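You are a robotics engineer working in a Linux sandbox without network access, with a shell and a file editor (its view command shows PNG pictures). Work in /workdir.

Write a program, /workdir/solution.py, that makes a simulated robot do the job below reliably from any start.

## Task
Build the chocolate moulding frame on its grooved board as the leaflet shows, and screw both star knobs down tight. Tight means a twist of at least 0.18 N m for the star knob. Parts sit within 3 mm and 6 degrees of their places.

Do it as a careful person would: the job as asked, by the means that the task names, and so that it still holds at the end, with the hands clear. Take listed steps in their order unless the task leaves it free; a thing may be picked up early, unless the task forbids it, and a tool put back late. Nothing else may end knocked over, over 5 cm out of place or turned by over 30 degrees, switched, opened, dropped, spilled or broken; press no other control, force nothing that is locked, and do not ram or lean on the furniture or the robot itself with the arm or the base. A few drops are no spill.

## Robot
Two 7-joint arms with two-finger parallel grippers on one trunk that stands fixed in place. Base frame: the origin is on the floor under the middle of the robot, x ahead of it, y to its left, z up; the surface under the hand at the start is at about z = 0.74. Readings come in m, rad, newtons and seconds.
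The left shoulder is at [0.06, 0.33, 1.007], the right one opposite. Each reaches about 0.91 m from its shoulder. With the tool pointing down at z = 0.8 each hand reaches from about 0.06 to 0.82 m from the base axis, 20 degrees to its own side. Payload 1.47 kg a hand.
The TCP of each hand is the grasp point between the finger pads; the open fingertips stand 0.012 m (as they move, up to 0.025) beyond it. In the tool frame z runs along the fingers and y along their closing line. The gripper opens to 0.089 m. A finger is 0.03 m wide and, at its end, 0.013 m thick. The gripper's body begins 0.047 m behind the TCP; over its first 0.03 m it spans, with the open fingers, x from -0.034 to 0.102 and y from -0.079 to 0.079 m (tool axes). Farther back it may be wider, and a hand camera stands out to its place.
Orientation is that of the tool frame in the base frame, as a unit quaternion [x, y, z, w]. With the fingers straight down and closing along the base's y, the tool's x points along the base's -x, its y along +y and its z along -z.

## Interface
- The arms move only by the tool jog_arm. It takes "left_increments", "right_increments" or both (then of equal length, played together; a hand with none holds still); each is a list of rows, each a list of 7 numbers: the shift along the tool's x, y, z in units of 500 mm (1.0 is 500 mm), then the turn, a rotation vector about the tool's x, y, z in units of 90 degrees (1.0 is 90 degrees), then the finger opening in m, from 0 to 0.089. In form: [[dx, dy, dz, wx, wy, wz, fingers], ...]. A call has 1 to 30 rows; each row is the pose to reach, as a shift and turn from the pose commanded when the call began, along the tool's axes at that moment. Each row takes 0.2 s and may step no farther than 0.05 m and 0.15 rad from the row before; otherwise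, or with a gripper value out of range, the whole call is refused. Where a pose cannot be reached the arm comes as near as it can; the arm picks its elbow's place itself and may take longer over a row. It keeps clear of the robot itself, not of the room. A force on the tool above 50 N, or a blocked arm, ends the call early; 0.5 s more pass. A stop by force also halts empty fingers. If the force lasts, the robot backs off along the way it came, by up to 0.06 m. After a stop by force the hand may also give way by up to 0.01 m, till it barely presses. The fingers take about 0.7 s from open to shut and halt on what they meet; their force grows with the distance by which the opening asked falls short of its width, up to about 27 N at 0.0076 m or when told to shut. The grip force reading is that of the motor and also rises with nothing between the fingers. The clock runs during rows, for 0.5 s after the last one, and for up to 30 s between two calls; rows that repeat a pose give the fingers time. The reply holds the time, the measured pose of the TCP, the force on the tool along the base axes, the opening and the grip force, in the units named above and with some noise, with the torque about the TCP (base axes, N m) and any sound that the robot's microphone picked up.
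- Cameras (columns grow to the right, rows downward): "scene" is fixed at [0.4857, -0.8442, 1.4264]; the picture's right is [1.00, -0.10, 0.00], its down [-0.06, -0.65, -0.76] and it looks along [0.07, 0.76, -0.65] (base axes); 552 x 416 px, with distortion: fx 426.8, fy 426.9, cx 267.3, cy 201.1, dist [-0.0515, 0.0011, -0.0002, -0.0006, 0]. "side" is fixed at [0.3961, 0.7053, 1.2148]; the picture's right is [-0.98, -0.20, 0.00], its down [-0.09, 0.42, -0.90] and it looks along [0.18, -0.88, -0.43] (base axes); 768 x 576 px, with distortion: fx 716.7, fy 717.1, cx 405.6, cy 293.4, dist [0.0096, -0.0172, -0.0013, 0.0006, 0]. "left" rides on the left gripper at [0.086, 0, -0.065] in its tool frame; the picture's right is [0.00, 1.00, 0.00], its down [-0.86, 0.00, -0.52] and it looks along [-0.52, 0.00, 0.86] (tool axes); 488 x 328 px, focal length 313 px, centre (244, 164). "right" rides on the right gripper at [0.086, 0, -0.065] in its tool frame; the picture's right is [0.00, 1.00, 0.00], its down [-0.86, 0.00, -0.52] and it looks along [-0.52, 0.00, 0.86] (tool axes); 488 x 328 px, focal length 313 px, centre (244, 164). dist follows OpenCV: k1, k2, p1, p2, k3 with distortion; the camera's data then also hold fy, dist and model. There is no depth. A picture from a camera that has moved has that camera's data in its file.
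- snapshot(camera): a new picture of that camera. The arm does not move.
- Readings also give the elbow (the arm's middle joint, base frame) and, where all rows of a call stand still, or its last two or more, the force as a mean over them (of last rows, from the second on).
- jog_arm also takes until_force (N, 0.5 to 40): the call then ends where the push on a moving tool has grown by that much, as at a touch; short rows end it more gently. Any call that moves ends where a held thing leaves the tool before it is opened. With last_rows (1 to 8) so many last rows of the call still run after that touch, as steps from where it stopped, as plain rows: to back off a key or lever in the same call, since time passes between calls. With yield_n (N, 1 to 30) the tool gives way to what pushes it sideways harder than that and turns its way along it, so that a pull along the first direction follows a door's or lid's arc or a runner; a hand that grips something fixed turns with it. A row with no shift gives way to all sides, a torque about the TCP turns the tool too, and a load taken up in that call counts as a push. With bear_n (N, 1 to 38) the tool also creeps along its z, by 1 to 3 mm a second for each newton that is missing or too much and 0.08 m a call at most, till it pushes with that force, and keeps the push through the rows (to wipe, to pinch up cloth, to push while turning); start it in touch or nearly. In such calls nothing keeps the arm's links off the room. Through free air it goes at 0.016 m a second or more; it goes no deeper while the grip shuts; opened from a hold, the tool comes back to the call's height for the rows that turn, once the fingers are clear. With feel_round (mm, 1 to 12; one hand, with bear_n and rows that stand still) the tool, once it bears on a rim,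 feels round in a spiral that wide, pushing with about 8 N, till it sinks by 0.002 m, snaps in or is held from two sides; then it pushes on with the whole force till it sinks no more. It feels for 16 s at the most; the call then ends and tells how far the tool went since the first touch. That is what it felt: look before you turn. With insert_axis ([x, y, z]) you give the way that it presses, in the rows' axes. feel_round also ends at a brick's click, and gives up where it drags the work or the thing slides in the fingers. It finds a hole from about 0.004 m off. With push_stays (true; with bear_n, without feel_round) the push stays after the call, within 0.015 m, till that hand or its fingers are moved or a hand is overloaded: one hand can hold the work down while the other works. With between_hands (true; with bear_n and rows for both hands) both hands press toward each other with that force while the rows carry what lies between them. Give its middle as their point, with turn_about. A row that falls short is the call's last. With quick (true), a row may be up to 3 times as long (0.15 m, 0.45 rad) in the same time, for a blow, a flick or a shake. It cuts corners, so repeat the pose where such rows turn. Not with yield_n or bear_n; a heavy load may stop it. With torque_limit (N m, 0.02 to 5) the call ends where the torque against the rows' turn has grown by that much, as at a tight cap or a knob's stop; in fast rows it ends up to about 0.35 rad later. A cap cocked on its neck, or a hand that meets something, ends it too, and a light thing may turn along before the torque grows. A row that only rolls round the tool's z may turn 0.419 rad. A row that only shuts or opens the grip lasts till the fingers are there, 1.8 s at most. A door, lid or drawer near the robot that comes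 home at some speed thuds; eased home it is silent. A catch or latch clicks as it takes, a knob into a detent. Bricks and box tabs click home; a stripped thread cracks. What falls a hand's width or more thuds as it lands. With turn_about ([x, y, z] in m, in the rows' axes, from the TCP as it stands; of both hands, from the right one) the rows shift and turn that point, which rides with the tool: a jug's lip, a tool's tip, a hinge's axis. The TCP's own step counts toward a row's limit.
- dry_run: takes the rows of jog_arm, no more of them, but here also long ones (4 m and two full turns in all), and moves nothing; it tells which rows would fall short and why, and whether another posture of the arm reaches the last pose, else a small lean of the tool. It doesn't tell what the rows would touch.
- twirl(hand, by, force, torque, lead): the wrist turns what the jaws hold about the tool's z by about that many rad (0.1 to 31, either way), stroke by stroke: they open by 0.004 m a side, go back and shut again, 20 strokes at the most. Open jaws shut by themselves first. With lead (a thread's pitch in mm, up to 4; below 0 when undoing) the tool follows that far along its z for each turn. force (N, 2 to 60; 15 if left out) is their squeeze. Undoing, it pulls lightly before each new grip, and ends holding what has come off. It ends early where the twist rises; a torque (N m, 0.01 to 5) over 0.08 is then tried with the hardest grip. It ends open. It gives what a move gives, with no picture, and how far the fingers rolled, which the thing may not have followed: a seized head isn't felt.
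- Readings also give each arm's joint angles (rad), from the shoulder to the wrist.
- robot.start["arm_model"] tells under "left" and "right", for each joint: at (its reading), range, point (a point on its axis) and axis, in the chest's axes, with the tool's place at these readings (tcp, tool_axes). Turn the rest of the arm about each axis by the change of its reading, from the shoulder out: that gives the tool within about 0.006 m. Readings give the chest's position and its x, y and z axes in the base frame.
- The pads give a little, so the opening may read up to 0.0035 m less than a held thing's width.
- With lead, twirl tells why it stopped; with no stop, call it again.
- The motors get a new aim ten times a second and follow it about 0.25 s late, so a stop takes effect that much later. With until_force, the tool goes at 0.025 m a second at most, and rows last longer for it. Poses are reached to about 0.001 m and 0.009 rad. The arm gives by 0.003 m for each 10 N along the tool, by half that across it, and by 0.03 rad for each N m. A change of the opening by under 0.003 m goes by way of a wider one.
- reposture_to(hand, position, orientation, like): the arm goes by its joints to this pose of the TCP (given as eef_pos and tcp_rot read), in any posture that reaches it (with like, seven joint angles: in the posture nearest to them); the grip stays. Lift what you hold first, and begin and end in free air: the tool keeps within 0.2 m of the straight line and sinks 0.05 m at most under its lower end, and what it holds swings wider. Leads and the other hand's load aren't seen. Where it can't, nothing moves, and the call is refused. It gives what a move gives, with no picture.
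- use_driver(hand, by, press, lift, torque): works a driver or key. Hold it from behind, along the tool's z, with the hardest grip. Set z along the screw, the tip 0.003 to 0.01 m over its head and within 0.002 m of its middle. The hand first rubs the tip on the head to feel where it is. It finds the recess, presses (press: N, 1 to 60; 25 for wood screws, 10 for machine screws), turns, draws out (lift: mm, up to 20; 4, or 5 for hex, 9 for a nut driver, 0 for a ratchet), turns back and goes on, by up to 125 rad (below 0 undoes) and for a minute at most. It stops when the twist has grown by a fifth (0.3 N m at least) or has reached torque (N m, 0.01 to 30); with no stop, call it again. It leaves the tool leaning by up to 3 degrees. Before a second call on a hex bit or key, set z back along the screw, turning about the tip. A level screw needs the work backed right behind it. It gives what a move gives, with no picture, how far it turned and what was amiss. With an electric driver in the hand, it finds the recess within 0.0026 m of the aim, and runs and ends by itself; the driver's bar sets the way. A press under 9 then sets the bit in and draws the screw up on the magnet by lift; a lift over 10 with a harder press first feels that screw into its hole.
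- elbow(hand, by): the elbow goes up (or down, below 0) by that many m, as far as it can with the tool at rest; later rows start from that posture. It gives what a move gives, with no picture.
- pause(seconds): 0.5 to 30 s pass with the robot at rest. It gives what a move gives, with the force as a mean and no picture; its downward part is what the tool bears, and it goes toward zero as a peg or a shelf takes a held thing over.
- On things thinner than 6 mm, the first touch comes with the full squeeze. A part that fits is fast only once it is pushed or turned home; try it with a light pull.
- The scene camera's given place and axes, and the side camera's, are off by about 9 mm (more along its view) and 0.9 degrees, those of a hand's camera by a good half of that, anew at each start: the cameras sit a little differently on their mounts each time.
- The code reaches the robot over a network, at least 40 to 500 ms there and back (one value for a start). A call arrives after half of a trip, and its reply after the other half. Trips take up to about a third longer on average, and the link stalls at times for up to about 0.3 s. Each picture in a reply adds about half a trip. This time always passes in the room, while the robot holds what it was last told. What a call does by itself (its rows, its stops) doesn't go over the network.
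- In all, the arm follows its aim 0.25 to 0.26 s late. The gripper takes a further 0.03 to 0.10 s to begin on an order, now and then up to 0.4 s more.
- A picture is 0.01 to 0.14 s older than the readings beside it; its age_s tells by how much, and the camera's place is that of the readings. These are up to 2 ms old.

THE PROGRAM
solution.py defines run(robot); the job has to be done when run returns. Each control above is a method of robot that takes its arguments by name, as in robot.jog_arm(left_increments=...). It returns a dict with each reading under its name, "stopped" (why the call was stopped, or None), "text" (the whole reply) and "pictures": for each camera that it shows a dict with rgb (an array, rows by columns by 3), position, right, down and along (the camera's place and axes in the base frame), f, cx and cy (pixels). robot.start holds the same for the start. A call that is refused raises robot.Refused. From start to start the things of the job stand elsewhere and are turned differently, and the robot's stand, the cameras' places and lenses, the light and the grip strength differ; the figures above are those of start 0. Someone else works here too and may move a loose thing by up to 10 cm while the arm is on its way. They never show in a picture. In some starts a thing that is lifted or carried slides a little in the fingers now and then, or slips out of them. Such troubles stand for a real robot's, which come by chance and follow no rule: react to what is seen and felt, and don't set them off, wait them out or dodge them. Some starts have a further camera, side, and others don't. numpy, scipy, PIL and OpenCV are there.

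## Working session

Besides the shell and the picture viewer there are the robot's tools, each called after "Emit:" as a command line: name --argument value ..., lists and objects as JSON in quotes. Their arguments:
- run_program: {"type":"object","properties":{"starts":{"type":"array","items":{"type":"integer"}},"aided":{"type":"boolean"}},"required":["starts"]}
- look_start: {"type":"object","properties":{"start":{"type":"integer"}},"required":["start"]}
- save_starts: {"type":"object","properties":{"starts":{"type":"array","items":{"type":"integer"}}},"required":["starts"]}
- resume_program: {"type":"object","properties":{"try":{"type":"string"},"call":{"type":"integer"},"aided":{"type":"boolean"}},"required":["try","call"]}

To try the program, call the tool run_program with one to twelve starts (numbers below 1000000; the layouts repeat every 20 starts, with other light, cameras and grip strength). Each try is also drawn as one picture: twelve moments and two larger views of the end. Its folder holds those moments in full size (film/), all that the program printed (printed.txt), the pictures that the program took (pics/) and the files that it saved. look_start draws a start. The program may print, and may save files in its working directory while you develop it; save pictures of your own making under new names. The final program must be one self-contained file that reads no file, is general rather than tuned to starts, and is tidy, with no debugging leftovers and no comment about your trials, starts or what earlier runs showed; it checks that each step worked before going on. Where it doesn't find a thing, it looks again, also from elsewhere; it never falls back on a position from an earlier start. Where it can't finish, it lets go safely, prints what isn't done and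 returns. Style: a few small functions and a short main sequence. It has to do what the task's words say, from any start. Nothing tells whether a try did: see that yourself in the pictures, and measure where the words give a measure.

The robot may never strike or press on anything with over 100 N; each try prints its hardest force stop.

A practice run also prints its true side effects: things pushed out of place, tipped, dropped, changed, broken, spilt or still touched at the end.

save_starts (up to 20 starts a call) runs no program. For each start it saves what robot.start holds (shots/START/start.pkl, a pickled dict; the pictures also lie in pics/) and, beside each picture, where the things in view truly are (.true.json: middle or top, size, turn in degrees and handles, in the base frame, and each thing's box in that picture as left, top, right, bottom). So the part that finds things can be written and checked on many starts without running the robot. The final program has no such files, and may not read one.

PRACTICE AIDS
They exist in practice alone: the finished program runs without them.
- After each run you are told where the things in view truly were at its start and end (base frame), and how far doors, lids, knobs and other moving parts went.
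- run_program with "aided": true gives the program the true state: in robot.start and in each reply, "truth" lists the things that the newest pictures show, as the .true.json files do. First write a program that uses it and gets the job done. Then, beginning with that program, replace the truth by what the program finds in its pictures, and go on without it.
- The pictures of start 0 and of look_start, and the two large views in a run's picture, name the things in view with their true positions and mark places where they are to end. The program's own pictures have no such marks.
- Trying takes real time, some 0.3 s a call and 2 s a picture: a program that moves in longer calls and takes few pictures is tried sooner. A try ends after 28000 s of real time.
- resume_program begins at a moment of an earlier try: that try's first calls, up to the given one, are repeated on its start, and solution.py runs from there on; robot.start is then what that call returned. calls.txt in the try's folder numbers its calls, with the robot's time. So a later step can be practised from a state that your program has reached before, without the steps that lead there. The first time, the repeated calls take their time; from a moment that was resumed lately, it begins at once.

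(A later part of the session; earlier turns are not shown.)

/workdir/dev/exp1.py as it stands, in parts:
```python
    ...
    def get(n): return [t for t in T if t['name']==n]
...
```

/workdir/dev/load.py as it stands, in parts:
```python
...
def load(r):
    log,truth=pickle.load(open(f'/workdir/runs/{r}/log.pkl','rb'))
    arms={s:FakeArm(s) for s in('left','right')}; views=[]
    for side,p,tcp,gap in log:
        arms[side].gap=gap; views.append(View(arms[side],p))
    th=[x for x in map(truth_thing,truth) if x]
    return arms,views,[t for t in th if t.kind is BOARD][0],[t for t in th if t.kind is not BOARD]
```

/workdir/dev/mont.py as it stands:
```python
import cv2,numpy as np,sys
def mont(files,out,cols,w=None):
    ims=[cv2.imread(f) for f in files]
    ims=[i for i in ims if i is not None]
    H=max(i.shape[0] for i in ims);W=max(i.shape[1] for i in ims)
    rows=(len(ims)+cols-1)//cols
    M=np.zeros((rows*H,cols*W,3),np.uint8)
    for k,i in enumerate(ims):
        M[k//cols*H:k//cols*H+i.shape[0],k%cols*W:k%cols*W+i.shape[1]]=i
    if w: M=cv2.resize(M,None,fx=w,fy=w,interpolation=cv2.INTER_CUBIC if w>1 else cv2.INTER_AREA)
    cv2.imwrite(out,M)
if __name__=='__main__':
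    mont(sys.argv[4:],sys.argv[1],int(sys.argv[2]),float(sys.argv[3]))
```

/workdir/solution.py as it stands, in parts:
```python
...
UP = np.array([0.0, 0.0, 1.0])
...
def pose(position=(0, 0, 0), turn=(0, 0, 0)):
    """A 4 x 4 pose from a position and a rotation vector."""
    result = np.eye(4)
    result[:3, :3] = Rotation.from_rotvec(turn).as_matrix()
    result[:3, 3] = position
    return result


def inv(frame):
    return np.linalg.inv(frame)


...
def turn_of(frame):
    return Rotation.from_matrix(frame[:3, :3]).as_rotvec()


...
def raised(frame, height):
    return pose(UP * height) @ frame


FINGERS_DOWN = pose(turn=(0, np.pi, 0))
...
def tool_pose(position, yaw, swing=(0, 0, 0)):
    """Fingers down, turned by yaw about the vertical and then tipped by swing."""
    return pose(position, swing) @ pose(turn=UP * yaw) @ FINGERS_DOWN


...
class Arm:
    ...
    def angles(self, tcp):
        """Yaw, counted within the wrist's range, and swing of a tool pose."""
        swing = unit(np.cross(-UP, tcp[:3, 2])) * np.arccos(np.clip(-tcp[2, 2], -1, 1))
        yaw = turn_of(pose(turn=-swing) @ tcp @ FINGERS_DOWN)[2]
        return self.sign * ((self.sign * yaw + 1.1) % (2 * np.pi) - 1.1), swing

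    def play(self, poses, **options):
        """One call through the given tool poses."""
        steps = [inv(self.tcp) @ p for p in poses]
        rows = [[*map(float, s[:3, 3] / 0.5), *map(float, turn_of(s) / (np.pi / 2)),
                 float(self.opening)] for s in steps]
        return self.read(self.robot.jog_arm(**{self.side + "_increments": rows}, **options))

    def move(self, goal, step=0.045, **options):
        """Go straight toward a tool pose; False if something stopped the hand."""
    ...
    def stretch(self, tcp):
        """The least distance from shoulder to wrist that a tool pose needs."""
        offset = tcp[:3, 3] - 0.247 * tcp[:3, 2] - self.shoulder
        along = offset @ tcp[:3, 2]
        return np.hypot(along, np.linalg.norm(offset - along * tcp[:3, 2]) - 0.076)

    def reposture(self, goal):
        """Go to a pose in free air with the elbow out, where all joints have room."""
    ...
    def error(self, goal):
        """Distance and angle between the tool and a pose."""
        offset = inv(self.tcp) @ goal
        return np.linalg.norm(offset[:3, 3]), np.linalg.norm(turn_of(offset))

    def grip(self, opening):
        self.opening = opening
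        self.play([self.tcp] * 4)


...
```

View /workdir/pics/m1.png

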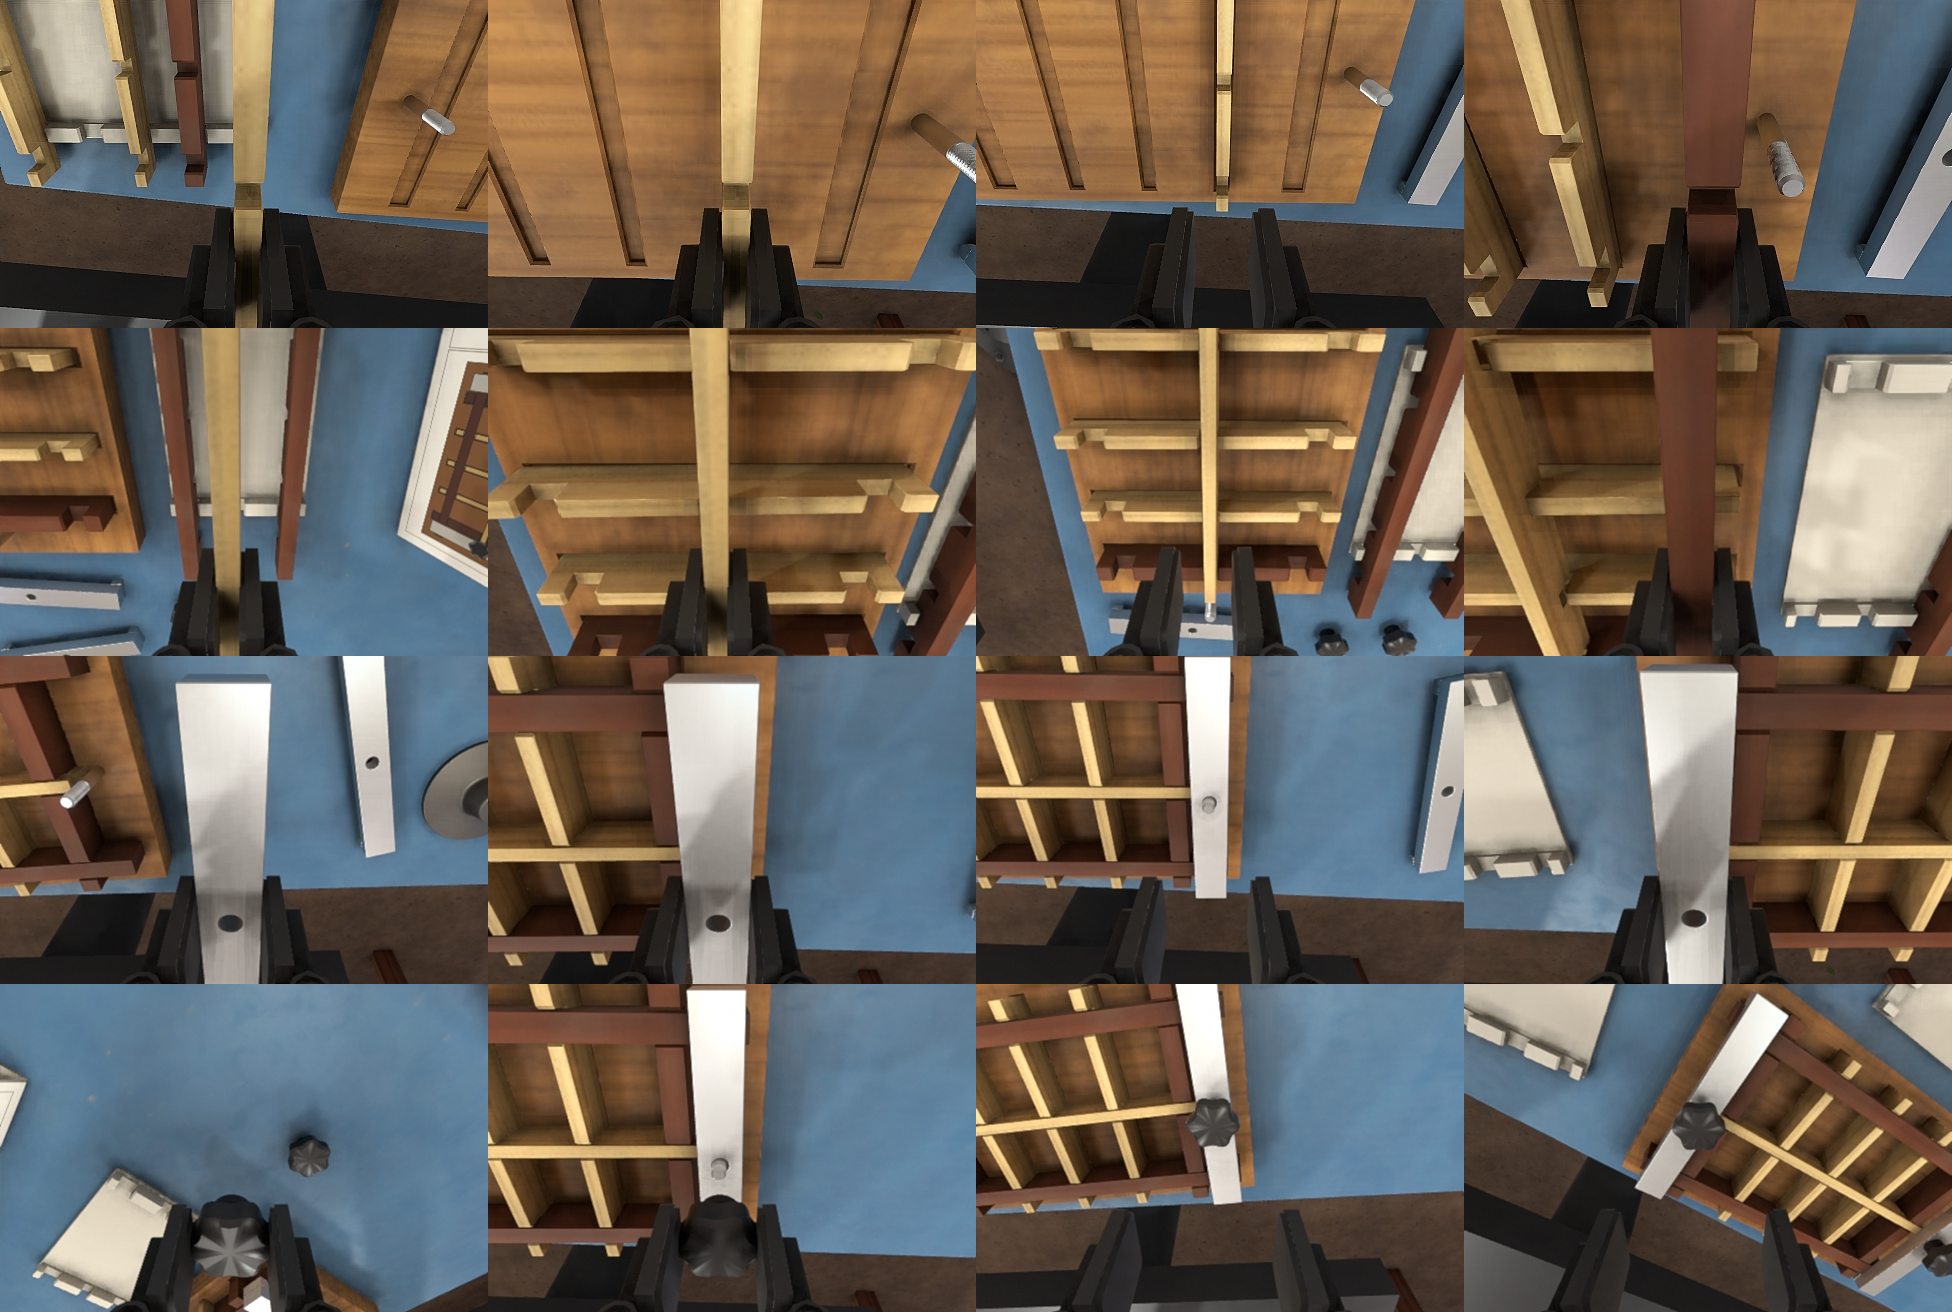

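```bash
cd /workdir && python3 - <<'E'
import json,glob
for s in range(20):
    T={}
    for f in glob.glob(f'shots/{s}/pics/*.true.json'):
        d=json.load(open(f))
        d=d if isinstance(d,list) else d.get('things',d)
        for t in d: T[(t['name'],tuple(t['centre']))]=t
    print(s,' | '.join(f"{t['name'].split()[0][:4]} {int(t['centre'][0]*1000)},{int(t['centre'][1]*1000)},{int(t['centre'][2]*1000)-740},{int(t['yaw'])}"+(f" T{t['tilt']}" if t['tilt'] else '') for k,t in sorted(T.items()) if t['name'] in('side rail','dividing rail','grooved board','leaflet')))
E
```

```text
0 divi 759,-165,20,-96 | groo 543,-149,38,-93 | side 717,-160,20,-96 | side 801,-169,20,-96
1 divi 724,-185,20,-90 | groo 543,-170,38,-89 | side 682,-185,20,-90 | side 803,-217,7,89 T90
2 divi 687,-133,20,-92 | groo 474,-123,38,-96 | side 645,-131,20,-92 | side 729,-134,20,-92
3 divi 714,-211,15,90 T1 | groo 497,-54,38,-91 | side 648,-28,20,-85 | side 732,-20,20,-85
4 divi 599,-9,13,-91 | groo 334,-43,38,-89 | leaf 750,51,133,-96 | side 482,-35,20,-90 | side 566,-35,20,-90
5 divi 782,-91,20,-87 | groo 585,-91,38,-94 | side 740,-93,20,-87 | side 854,59,13,-80
6 divi 667,-131,20,-87 | groo 480,-100,38,-87 | side 625,-133,20,-87 | side 709,-128,20,-87
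7 divi 681,16,20,-85 | groo 466,35,38,-91 | leaf 897,37,133,-86 | side 639,13,20,-85 | side 723,19,20,-85
8 divi 563,19,20,-101 | groo 367,28,38,-90 | side 522,26,20,-101 | side 605,11,20,-101
9 divi 711,-73,20,-90 | groo 521,-27,38,-87 | side 669,-72,20,-90 | side 806,-3,13,84
10 divi 745,22,20,-90 | groo 518,9,38,-93 | side 703,22,20,-90 | side 787,22,20,-90
11 divi 672,-39,20,-90 | groo 487,-72,38,-93 | side 714,-39,20,-90 | side 762,-68,13,91
12 divi 719,-103,20,-91 | groo 537,-80,38,-91 | side 677,-102,20,-91 | side 819,-124,13,83
13 divi 707,-110,20,-97 | groo 494,-72,38,-88 | side 665,-104,20,-97 | side 748,-115,20,-97
14 divi 674,-57,20,-89 | groo 486,-27,38,-95 | side 632,-58,20,-89 | side 716,-56,20,-89
15 divi 674,-35,20,-90 | groo 470,-20,38,-92 | side 629,-93,20,99 T1 | side 716,-35,20,-90
16 divi 661,-133,20,-86 | groo 461,-119,38,-90 | side 703,-130,20,-86 | side 767,-131,13,-84
17 divi 790,-157,20,-89 | groo 564,-168,38,-90 | side 748,-158,20,-89 | side 832,-156,20,-89
18 divi 683,-100,20,-82 | groo 485,-129,38,-85 | side 641,-106,20,-82 | side 724,-94,20,-82
19 divi 800,-17,13,-90 | groo 539,-192,38,-89 | side 682,-185,20,-90 | side 766,-185,20,-90
```

```bash
cd /workdir && cat > dev/exp2.py <<'E'

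def run(robot):
    np.set_printoptions(precision=4,suppress=True,linewidth=200)
    L, R = Arm(robot, 'left'), Arm(robot, 'right')
    def home(a): return tool_pose([0.36, 0.45*a.sign, 1.05], 1.0*a.sign)
    for a in (L, R): a.reposture(home(a))
    T = robot.snapshot(camera='scene')['truth']
    def get(n): return [t for t in T if t['name']==n]
    def settle(a,g):
        a.move(g)
        for _ in range(4):
            d,an=a.error(g)
            if d<0.0005 and an<0.006: break
            s=inv(a.tcp)@g
            a.play([a.tcp@pose(0.6*s[:3,3],0.6*turn_of(s))]*2)
    def say(w,a): print(w,a.tcp[:3,3],a.gap,a.reply[a.side+'_gripper_force'],a.force,a.reply[a.side+'_torque'],a.reply['stopped'])
    def tr():
        for t in robot.snapshot(camera='right')['truth']:
            if 'rail' in t['name']: print('   ',t['name'],t['centre'],t['yaw'],t['tilt'],t['foot_top_z'])
    t=max(get('side rail'),key=lambda t:t['centre'][0])
    P=pose(t['centre'],UP*np.radians(t['yaw']%180-180))
    a=R
    lying=t['tilt']>45
    for lean in np.arange(0,0.5,0.01):
        top=pose((0,0,0.004 if lying else 0.003))
        g=P@top@pose(turn=(lean,0,0))@FINGERS_DOWN@pose((0.027,0,-0.016 if lying else -0.014))
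        if a.stretch(g)<0.643: break
    print('lean',lean,g,a.angles(g))
    back=lambda d: g@pose((0,0,-d))
    a.opening=0.05 if lying else 0.036
    a.move(back(0.08)); print(a.error(back(0.08))); tr(); settle(a,back(0.04))
    a.move(g,step=0.004,until_force=6); print('down',a.error(g)); say('down',a); tr()
    for o in ((0.03,0.026,0.022,0) if lying else (0.022,0.018,0.015,0.012,0.0)):
        a.grip(o); say(o,a)
    tr()
    a.move(back(0.02),step=0.004); say('up',a); tr()
    a.move(raised(back(0.06),0.04),step=0.01); say('up',a); tr()
    if lying:
        hold=inv(a.tcp)@P
        hold=inv(FINGERS_DOWN@pose((0.027,0,-0.020)))   # frame with z up as it lay
        for flip in (0,np.pi):
          M=pose((0.45,0,0.98))@pose(turn=(np.pi/4,0,0))@pose(turn=UP*flip)
          print(flip,a.angles(M@inv(hold)))
        M=pose((0.45,0,0.98))@pose(turn=(np.pi/4,0,0))
        ga=M@inv(hold); a.move(tool_pose([0.45,-0.2,1.0],-1.57)); a.move(ga); print('A',a.error(ga),a.reply['right_joint angles']); tr()
        gb=M@pose(turn=(-np.pi/2,0,0))@pose((0.06,0,0.017))@pose(turn=UP*np.pi)@FINGERS_DOWN
        L.opening=0.036
        L.move(gb@pose((0,0,-0.12))); print('B',L.error(gb@pose((0,0,-0.12))),L.reply['left_joint angles']); robot.snapshot(camera='left')
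        settle(L,gb@pose((0,0,-0.04))); robot.snapshot(camera='left')
        L.move(gb,step=0.004,until_force=5); print('B',L.error(gb)); say('B',L); robot.snapshot(camera='scene')
        L.grip(0); say('B',L); R.grip(0.05); say('A',R); R.move(ga@pose((0,0,-0.1))); say('B',L); robot.snapshot(camera='left')
    print(' '*1500)
E
cat src/*.py dev/exp2.py > solution.py
```

```text
(no output)
```

Emit:
run_program --starts '[17,1]' --aided true

```text
start 17: the program ran to its end; ended at 30 s after 19 calls; force stops 0; side effects: choc rail is still touched; picture: runs/009_start17/film.png
truly, at the start (base frame, m): grooved board middle [0.564, -0.168, 0.778], turned -90.0 degrees; end slat middle [0.657, 0.166, 0.762], turned -5.0 degrees; cross slat middle [0.646, 0.046, 0.762], turned -5.0 degrees; cross slat middle [0.66, 0.206, 0.762], turned -5.0 degrees; cross slat middle [0.653, 0.126, 0.762], turned -5.0 degrees; end slat middle [0.65, 0.086, 0.762], turned -5.0 degrees; side rail middle [0.748, -0.158, 0.76], turned -89.0 degrees; dividing rail middle [0.79, -0.157, 0.76], turned -89.0 degrees; side rail middle [0.832, -0.156, 0.76], turned -89.0 degrees; clamp bar middle [0.612, -0.433, 0.75], turned 98.0 degrees; clamp bar middle [0.799, -0.516, 0.75], turned 95.0 degrees; star knob middle [0.708, -0.345, 0.752], turned 60.0 degrees; star knob middle [0.553, -0.541, 0.752], turned -167.0 degrees; cross slat holder middle [0.653, 0.126, 0.748], turned -95.0 degrees; grinding disc middle [0.547, -0.625, 0.754], turned -90.0 degrees
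truly, at the end (base frame, m): grooved board middle [0.564, -0.168, 0.778], turned -90.0 degrees; end slat middle [0.657, 0.166, 0.762], turned -5.0 degrees; cross slat middle [0.646, 0.046, 0.762], turned -5.0 degrees; cross slat middle [0.66, 0.206, 0.762], turned -5.0 degrees; cross slat middle [0.653, 0.126, 0.762], turned -5.0 degrees; end slat middle [0.65, 0.086, 0.762], turned -5.0 degrees; side rail middle [0.75, -0.158, 0.76], turned -89.0 degrees; dividing rail middle [0.793, -0.157, 0.76], turned -89.0 degrees; side rail middle [0.814, -0.158, 0.857], turned -89.0 degrees; clamp bar middle [0.612, -0.433, 0.75], turned 98.0 degrees; clamp bar middle [0.799, -0.516, 0.75], turned 95.0 degrees; star knob middle [0.708, -0.345, 0.752], turned 60.0 degrees; star knob middle [0.553, -0.541, 0.752], turned -167.0 degrees; long rail holder middle [0.793, -0.157, 0.748], turned 1.0 degrees; leaflet middle [0.984, -0.134, 0.873], turned -94.0 degrees; cross slat holder middle [0.653, 0.126, 0.748], turned -95.0 degrees
02, -0.03] None
0.0 [ 0.8283 -0.1291  0.778 ] 0.014 21.7 [ 0.7 -0.7 -0.3] [0.0, 0.0, 0.01] None
    side rail [0.753, -0.158, 0.76] -89.0 0 [0.747, 0.773]
    dividing rail [0.795, -0.157, 0.76] -89.0 0 [0.747, 0.773]
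    side rail [0.834, -0.157, 0.762] -89.0 19 [0.747, 0.776]
    long rail holder [0.795, -0.157, 0.748] 1.0 0 [0.74, 0.756]
up [ 0.8192 -0.1286  0.7957] 0.014 21.5 [ 0.5  0.4 -1.4] [0.01, -0.02, -0.01] None
    side rail [0.75, -0.158, 0.76] -89.0 0 [0.747, 0.773]
    dividing rail [0.793, -0.157, 0.76] -89.0 0 [0.747, 0.773]
    side rail [0.826, -0.156, 0.779] -89.0 19 [0.764, 0.794]
    long rail holder [0.793, -0.157, 0.748] 1.0 0 [0.74, 0.756]
up [ 0.8078 -0.1295  0.8732] 0.014 21.1 [-0.1 -0.3 -0.5] [0.06, -0.03, 0.0] None
    side rail [0.75, -0.158, 0.76] -89.0 0 [0.747, 0.773]
    dividing rail [0.793, -0.157, 0.76] -89.0 0 [0.747, 0.773]
    side rail [0.814, -0.158, 0.857] -89.0 19 [0.841, 0.872]
    long rail holder [0.793, -0.157, 0.748] 1.0 0 [0.74, 0.756]

start 1: the program ran to its end; ended at 57 s after 38 calls; force stops 0; side effects: choc rail is still touched; picture: runs/009_start1/film.png
truly, at the start (base frame, m): grooved board middle [0.543, -0.17, 0.778], turned -89.0 degrees; end slat middle [0.575, 0.225, 0.755], turned 180.0 degrees; cross slat middle [0.553, 0.023, 0.762], turned -2.0 degrees; cross slat middle [0.557, 0.183, 0.762], turned -2.0 degrees; cross slat middle [0.555, 0.103, 0.762], turned -2.0 degrees; end slat middle [0.68, 0.105, 0.755], turned 91.0 degrees; side rail middle [0.682, -0.185, 0.76], turned -90.0 degrees; dividing rail middle [0.724, -0.185, 0.76], turned -90.0 degrees; side rail middle [0.803, -0.217, 0.747], turned 89.0 degrees; clamp bar middle [0.503, -0.518, 0.75], turned -81.0 degrees; clamp bar middle [0.57, -0.424, 0.75], turned -88.0 degrees; star knob middle [0.762, -0.413, 0.752], turned -15.0 degrees; star knob middle [0.435, -0.414, 0.752], turned -71.0 degrees; cross slat holder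 middle [0.555, 0.103, 0.748], turned -92.0 degrees; grinding disc middle [0.497, -0.625, 0.754], turned -90.0 degrees; splash hood middle [0.647, -0.625, 0.768], turned -90.0 degrees
truly, at the end (base frame, m): grooved board middle [0.543, -0.17, 0.778], turned -89.0 degrees; end slat middle [0.575, 0.225, 0.755], turned 180.0 degrees; cross slat middle [0.553, 0.023, 0.762], turned -2.0 degrees; cross slat middle [0.557, 0.183, 0.762], turned -2.0 degrees; cross slat middle [0.555, 0.103, 0.762], turned -2.0 degrees; end slat middle [0.68, 0.105, 0.755], turned 91.0 degrees; side rail middle [0.688, -0.184, 0.76], turned -91.0 degrees; dividing rail middle [0.73, -0.185, 0.76], turned -91.0 degrees; side rail middle [0.449, 0.0, 0.978], turned 180.0 degrees; clamp bar middle [0.503, -0.518, 0.75], turned -81.0 degrees; clamp bar middle [0.57, -0.424, 0.75], turned -88.0 degrees; star knob middle [0.762, -0.413, 0.752], turned -15.0 degrees; star knob middle [0.435, -0.414, 0.752], turned -71.0 degrees; cross slat holder middle [0.555, 0.103, 0.748], turned -92.0 degrees; long rail holder middle [0.73, -0.185, 0.748], turned -1.0 degrees
4, -0.    ,  0.    ]))
3.141592653589793 (np.float64(-3.1415926535897927), array([ 0.7854,  0.    , -0.    ]))
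A (np.float64(0.0022001675116202282), np.float64(0.009363564108921042)) [1.548, -0.377, -0.983, 2.391, 0.614, 0.627, -3.046]
    side rail [0.688, -0.184, 0.76] -91.0 0 [0.747, 0.773]
    dividing rail [0.73, -0.185, 0.76] -91.0 0 [0.747, 0.773]
    side rail [0.449, 0.002, 0.976] -180.0 50 [0.961, 0.991]
    long rail holder [0.73, -0.185, 0.748] -1.0 0 [0.74, 0.756]
B (np.float64(0.0015470535564511831), np.float64(0.0004926243760866367)) [-0.459, -0.079, 0.611, 1.981, 0.885, 1.237, -0.161]
B (np.float64(0.0009673907628165624), np.float64(0.0020593243783751662))
B [0.5101 0.0123 0.9911] 0.0357 0.0 [ 0.   0.1 -0.4] [0.02, 0.02, -0.03] None
B [0.5105 0.0135 0.9905] 0.0143 27.7 [-0.2  1.6 -0.6] [-0.06, -0.1, -0.13] None
A [ 0.4232 -0.0166  0.995 ] 0.0506 0.1 [ 0.9 -0.3  0.2] [0.0, -0.01, 0.02] None
B [0.5105 0.0135 0.9905] 0.0143 27.7 [-0.2  1.6 -0.6] [-0.06, -0.1, -0.13] None
```

```bash
cd /workdir && for s in 17 1; do cut -c1-200 runs/009_start$s/printed.txt | head -42; done; P=runs/009_start1/pics; ls $P | grep png | tr '\n' ' '; python3 dev/mont.py pics/m1.png 4 0.9 $(ls runs/009_start17/pics/0[0-9][1-9]_right.png | head -3) $(ls $P/*_right.png | sed -n '3p;7p') $(ls $P/*_left.png | tail -3) $(ls $P/*_scene.png | tail -1)
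```

```text
lean 0.34 [[-0.0175  0.9426  0.3334  0.8269]
 [ 0.9998  0.0165  0.0058 -0.1291]
 [-0.      0.3335 -0.9428  0.7762]
 [ 0.      0.      0.      1.    ]] (np.float64(-1.553343034274954), array([ 0.0059, -0.3399,  0.    ]))
(np.float64(0.002254658777654873), np.float64(0.005848390438361257))
    side rail [0.748, -0.158, 0.76] -89.0 0 [0.747, 0.773]
    dividing rail [0.79, -0.157, 0.76] -89.0 0 [0.747, 0.773]
    side rail [0.832, -0.156, 0.76] -89.0 0 [0.747, 0.773]
    long rail holder [0.79, -0.157, 0.748] 1.0 0 [0.74, 0.756]
down (np.float64(0.0027174205819516677), np.float64(0.00486573173079412))
down [ 0.8281 -0.1288  0.7786] 0.0359 0.1 [ 0.  -0.4 -0.8] [0.0, 0.03, 0.0] None
    side rail [0.748, -0.158, 0.76] -89.0 0 [0.747, 0.773]
    dividing rail [0.79, -0.157, 0.76] -89.0 0 [0.747, 0.773]
    side rail [0.832, -0.156, 0.76] -89.0 0 [0.747, 0.773]
    long rail holder [0.79, -0.157, 0.748] 1.0 0 [0.74, 0.756]
0.022 [ 0.828  -0.1286  0.7777] 0.0221 0.6 [-1.4  0.6 -0.5] [0.03, 0.02, 0.03] None
0.018 [ 0.8284 -0.129   0.7782] 0.0157 0.2 [ 0.5 -1.   0. ] [0.0, 0.03, -0.03] None
0.015 [ 0.8283 -0.1291  0.778 ] 0.0152 0.0 [-0.5 -0.3  0.3] [0.0, 0.02, 0.0] None
0.012 [ 0.8283 -0.1291  0.778 ] 0.014 4.2 [-0.3  0.6  0.4] [0.02, -0.02, -0.03] None
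0.0 [ 0.8283 -0.1291  0.778 ] 0.014 21.7 [ 0.7 -0.7 -0.3] [0.0, 0.0, 0.01] None
    side rail [0.753, -0.158, 0.76] -89.0 0 [0.747, 0.773]
    dividing rail [0.795, -0.157, 0.76] -89.0 0 [0.747, 0.773]
    side rail [0.834, -0.157, 0.762] -89.0 19 [0.747, 0.776]
    long rail holder [0.795, -0.157, 0.748] 1.0 0 [0.74, 0.756]
up [ 0.8192 -0.1286  0.7957] 0.014 21.5 [ 0.5  0.4 -1.4] [0.01, -0.02, -0.01] None
    side rail [0.75, -0.158, 0.76] -89.0 0 [0.747, 0.773]
    dividing rail [0.793, -0.157, 0.76] -89.0 0 [0.747, 0.773]
    side rail [0.826, -0.156, 0.779] -89.0 19 [0.764, 0.794]
    long rail holder [0.793, -0.157, 0.748] 1.0 0 [0.74, 0.756]
up [ 0.8078 -0.1295  0.8732] 0.014 21.1 [-0.1 -0.3 -0.5] [0.06, -0.03, 0.0] None
    side rail [0.75, -0.158, 0.76] -89.0 0 [0.747, 0.773]
    dividing rail [0.793, -0.157, 0.76] -89.0 0 [0.747, 0.773]
    side rail [0.814, -0.158, 0.857] -89.0 19 [0.841, 0.872]
    long rail holder [0.793, -0.157, 0.748] 1.0 0 [0.74, 0.756]
                                                                                                                                                                                                        
lean 0.15 [[ 0.0175  0.9886  0.1494  0.8011]
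 [ 0.9998 -0.0173 -0.0026 -0.19  ]
 [-0.      0.1494 -0.9888  0.7668]
 [ 0.      0.      0.      1.    ]] (np.float64(-1.58824961931484), array([-0.0026, -0.15  ,  0.    ]))
(np.float64(0.002188800346164388), np.float64(0.003063729431661358))
    side rail [0.682, -0.185, 0.76] -90.0 0 [0.747, 0.773]
    dividing rail [0.724, -0.185, 0.76] -90.0 0 [0.747, 0.773]
    side rail [0.803, -0.217, 0.747] 89.0 90 [0.74, 0.754]
    long rail holder [0.724, -0.185, 0.748] 0.0 0 [0.74, 0.756]
down (np.float64(0.0048800238930352645), np.float64(0.004051954168679051))
down [ 0.8017 -0.1912  0.7715] 0.0502 0.3 [-0.9 -0.2  4.5] [0.07, 0.13, 0.02] None
    side rail [0.683, -0.185, 0.76] -90.0 0 [0.747, 0.773]
    dividing rail [0.725, -0.185, 0.76] -90.0 0 [0.747, 0.773]
    side rail [0.803, -0.217, 0.747] 89.0 90 [0.74, 0.754]
    long rail holder [0.725, -0.185, 0.748] 0.0 0 [0.74, 0.756]
0.03 [ 0.802  -0.1907  0.772 ] 0.0304 0.3 [-1.6  0.   5.8] [0.09, 0.17, 0.0] None
0.026 [ 0.8018 -0.191   0.7719] 0.0268 3.6 [-0.6  0.   5.4] [0.03, 0.14, 0.07] None
0.022 [ 0.8019 -0.1909  0.7719] 0.0268 14.9 [-2.9  1.3  6.6] [0.09, 0.09, -0.02] None
0 [ 0.8018 -0.1909  0.7719] 0.0268 26.4 [-1.4  0.2  5.4] [-0.06, 0.12, 0.0] None
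    side rail [0.692, -0.184, 0.76] -91.0 0 [0.747, 0.773]
    dividing rail [0.734, -0.185, 0.76] -91.0 0 [0.747, 0.773]
    side rail [0.805, -0.217, 0.747] 89.0 90 [0.74, 0.754]
    long rail holder [0.734, -0.185, 0.748] -1.0 0 [0.74, 0.756]
up [ 0.7971 -0.1896  0.7815] 0.0268 26.8 [-0.3  0.  -0.8] [0.0, 0.0, -0.01] None
    side rail [0.688, -0.184, 0.76] -91.0 0 [0.747, 0.773]
    dividing rail [0.73, -0.185, 0.76] -91.0 0 [0.747, 0.773]
    side rail [0.8, -0.216, 0.757] 89.0 90 [0.749, 0.764]
    long rail holder [0.73, -0.185, 0.748] -1.0 0 [0.74, 0.756]
up [ 0.792 -0.19   0.865] 0.0268 27.1 [ 0.  -0.3  0.3] [0.02, 0.02, 0.02] None
    side rail [0.688, -0.184, 0.76] -91.0 0 [0.747, 0.773]
    dividing rail [0.73, -0.185, 0.76] -91.0 0 [0.747, 0.773]
    side rail [0.795, -0.216, 0.84] 89.0 90 [0.832, 0.848]
    long rail holder [0.73, -0.185, 0.748] -1.0 0 [0.74, 0.756]
0 (np.float64(-0.0), array([ 0.7854, -0.    ,  0.    ]))
3.141592653589793 (np.float64(-3.1415926535897927), array([ 0.7854,  0.    , -0.    ]))
A (np.float64(0.0022001675116202282), np.float64(0.009363564108921042)) [1.548, -0.377, -0.983, 2.391, 0.614, 0.627, -3.046]
    side rail [0.688, -0.184, 0.76] -91.0 0 [0.747, 0.773]
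    dividing rail [0.73, -0.185, 0.76] -91.0 0 [0.747, 0.773]
    side rail [0.449, 0.002, 0.976] -180.0 50 [0.961, 0.991]
    long rail holder [0.73, -0.185, 0.748] -1.0 0 [0.74, 0.756]
B (np.float64(0.0015470535564511831), np.float64(0.0004926243760866367)) [-0.459, -0.079, 0.611, 1.981, 0.885, 1.237, -0.161]
B (np.float64(0.0009673907628165624), np.float64(0.0020593243783751662))
000_left.png 000_right.png 000_scene.png 000_side.png 004_scene.png 006_right.png 015_right.png 021_right.png 023_right.png 025_right.png 029_right.png 032_left.png 039_left.png 041_scene.png 045_left.png 
```

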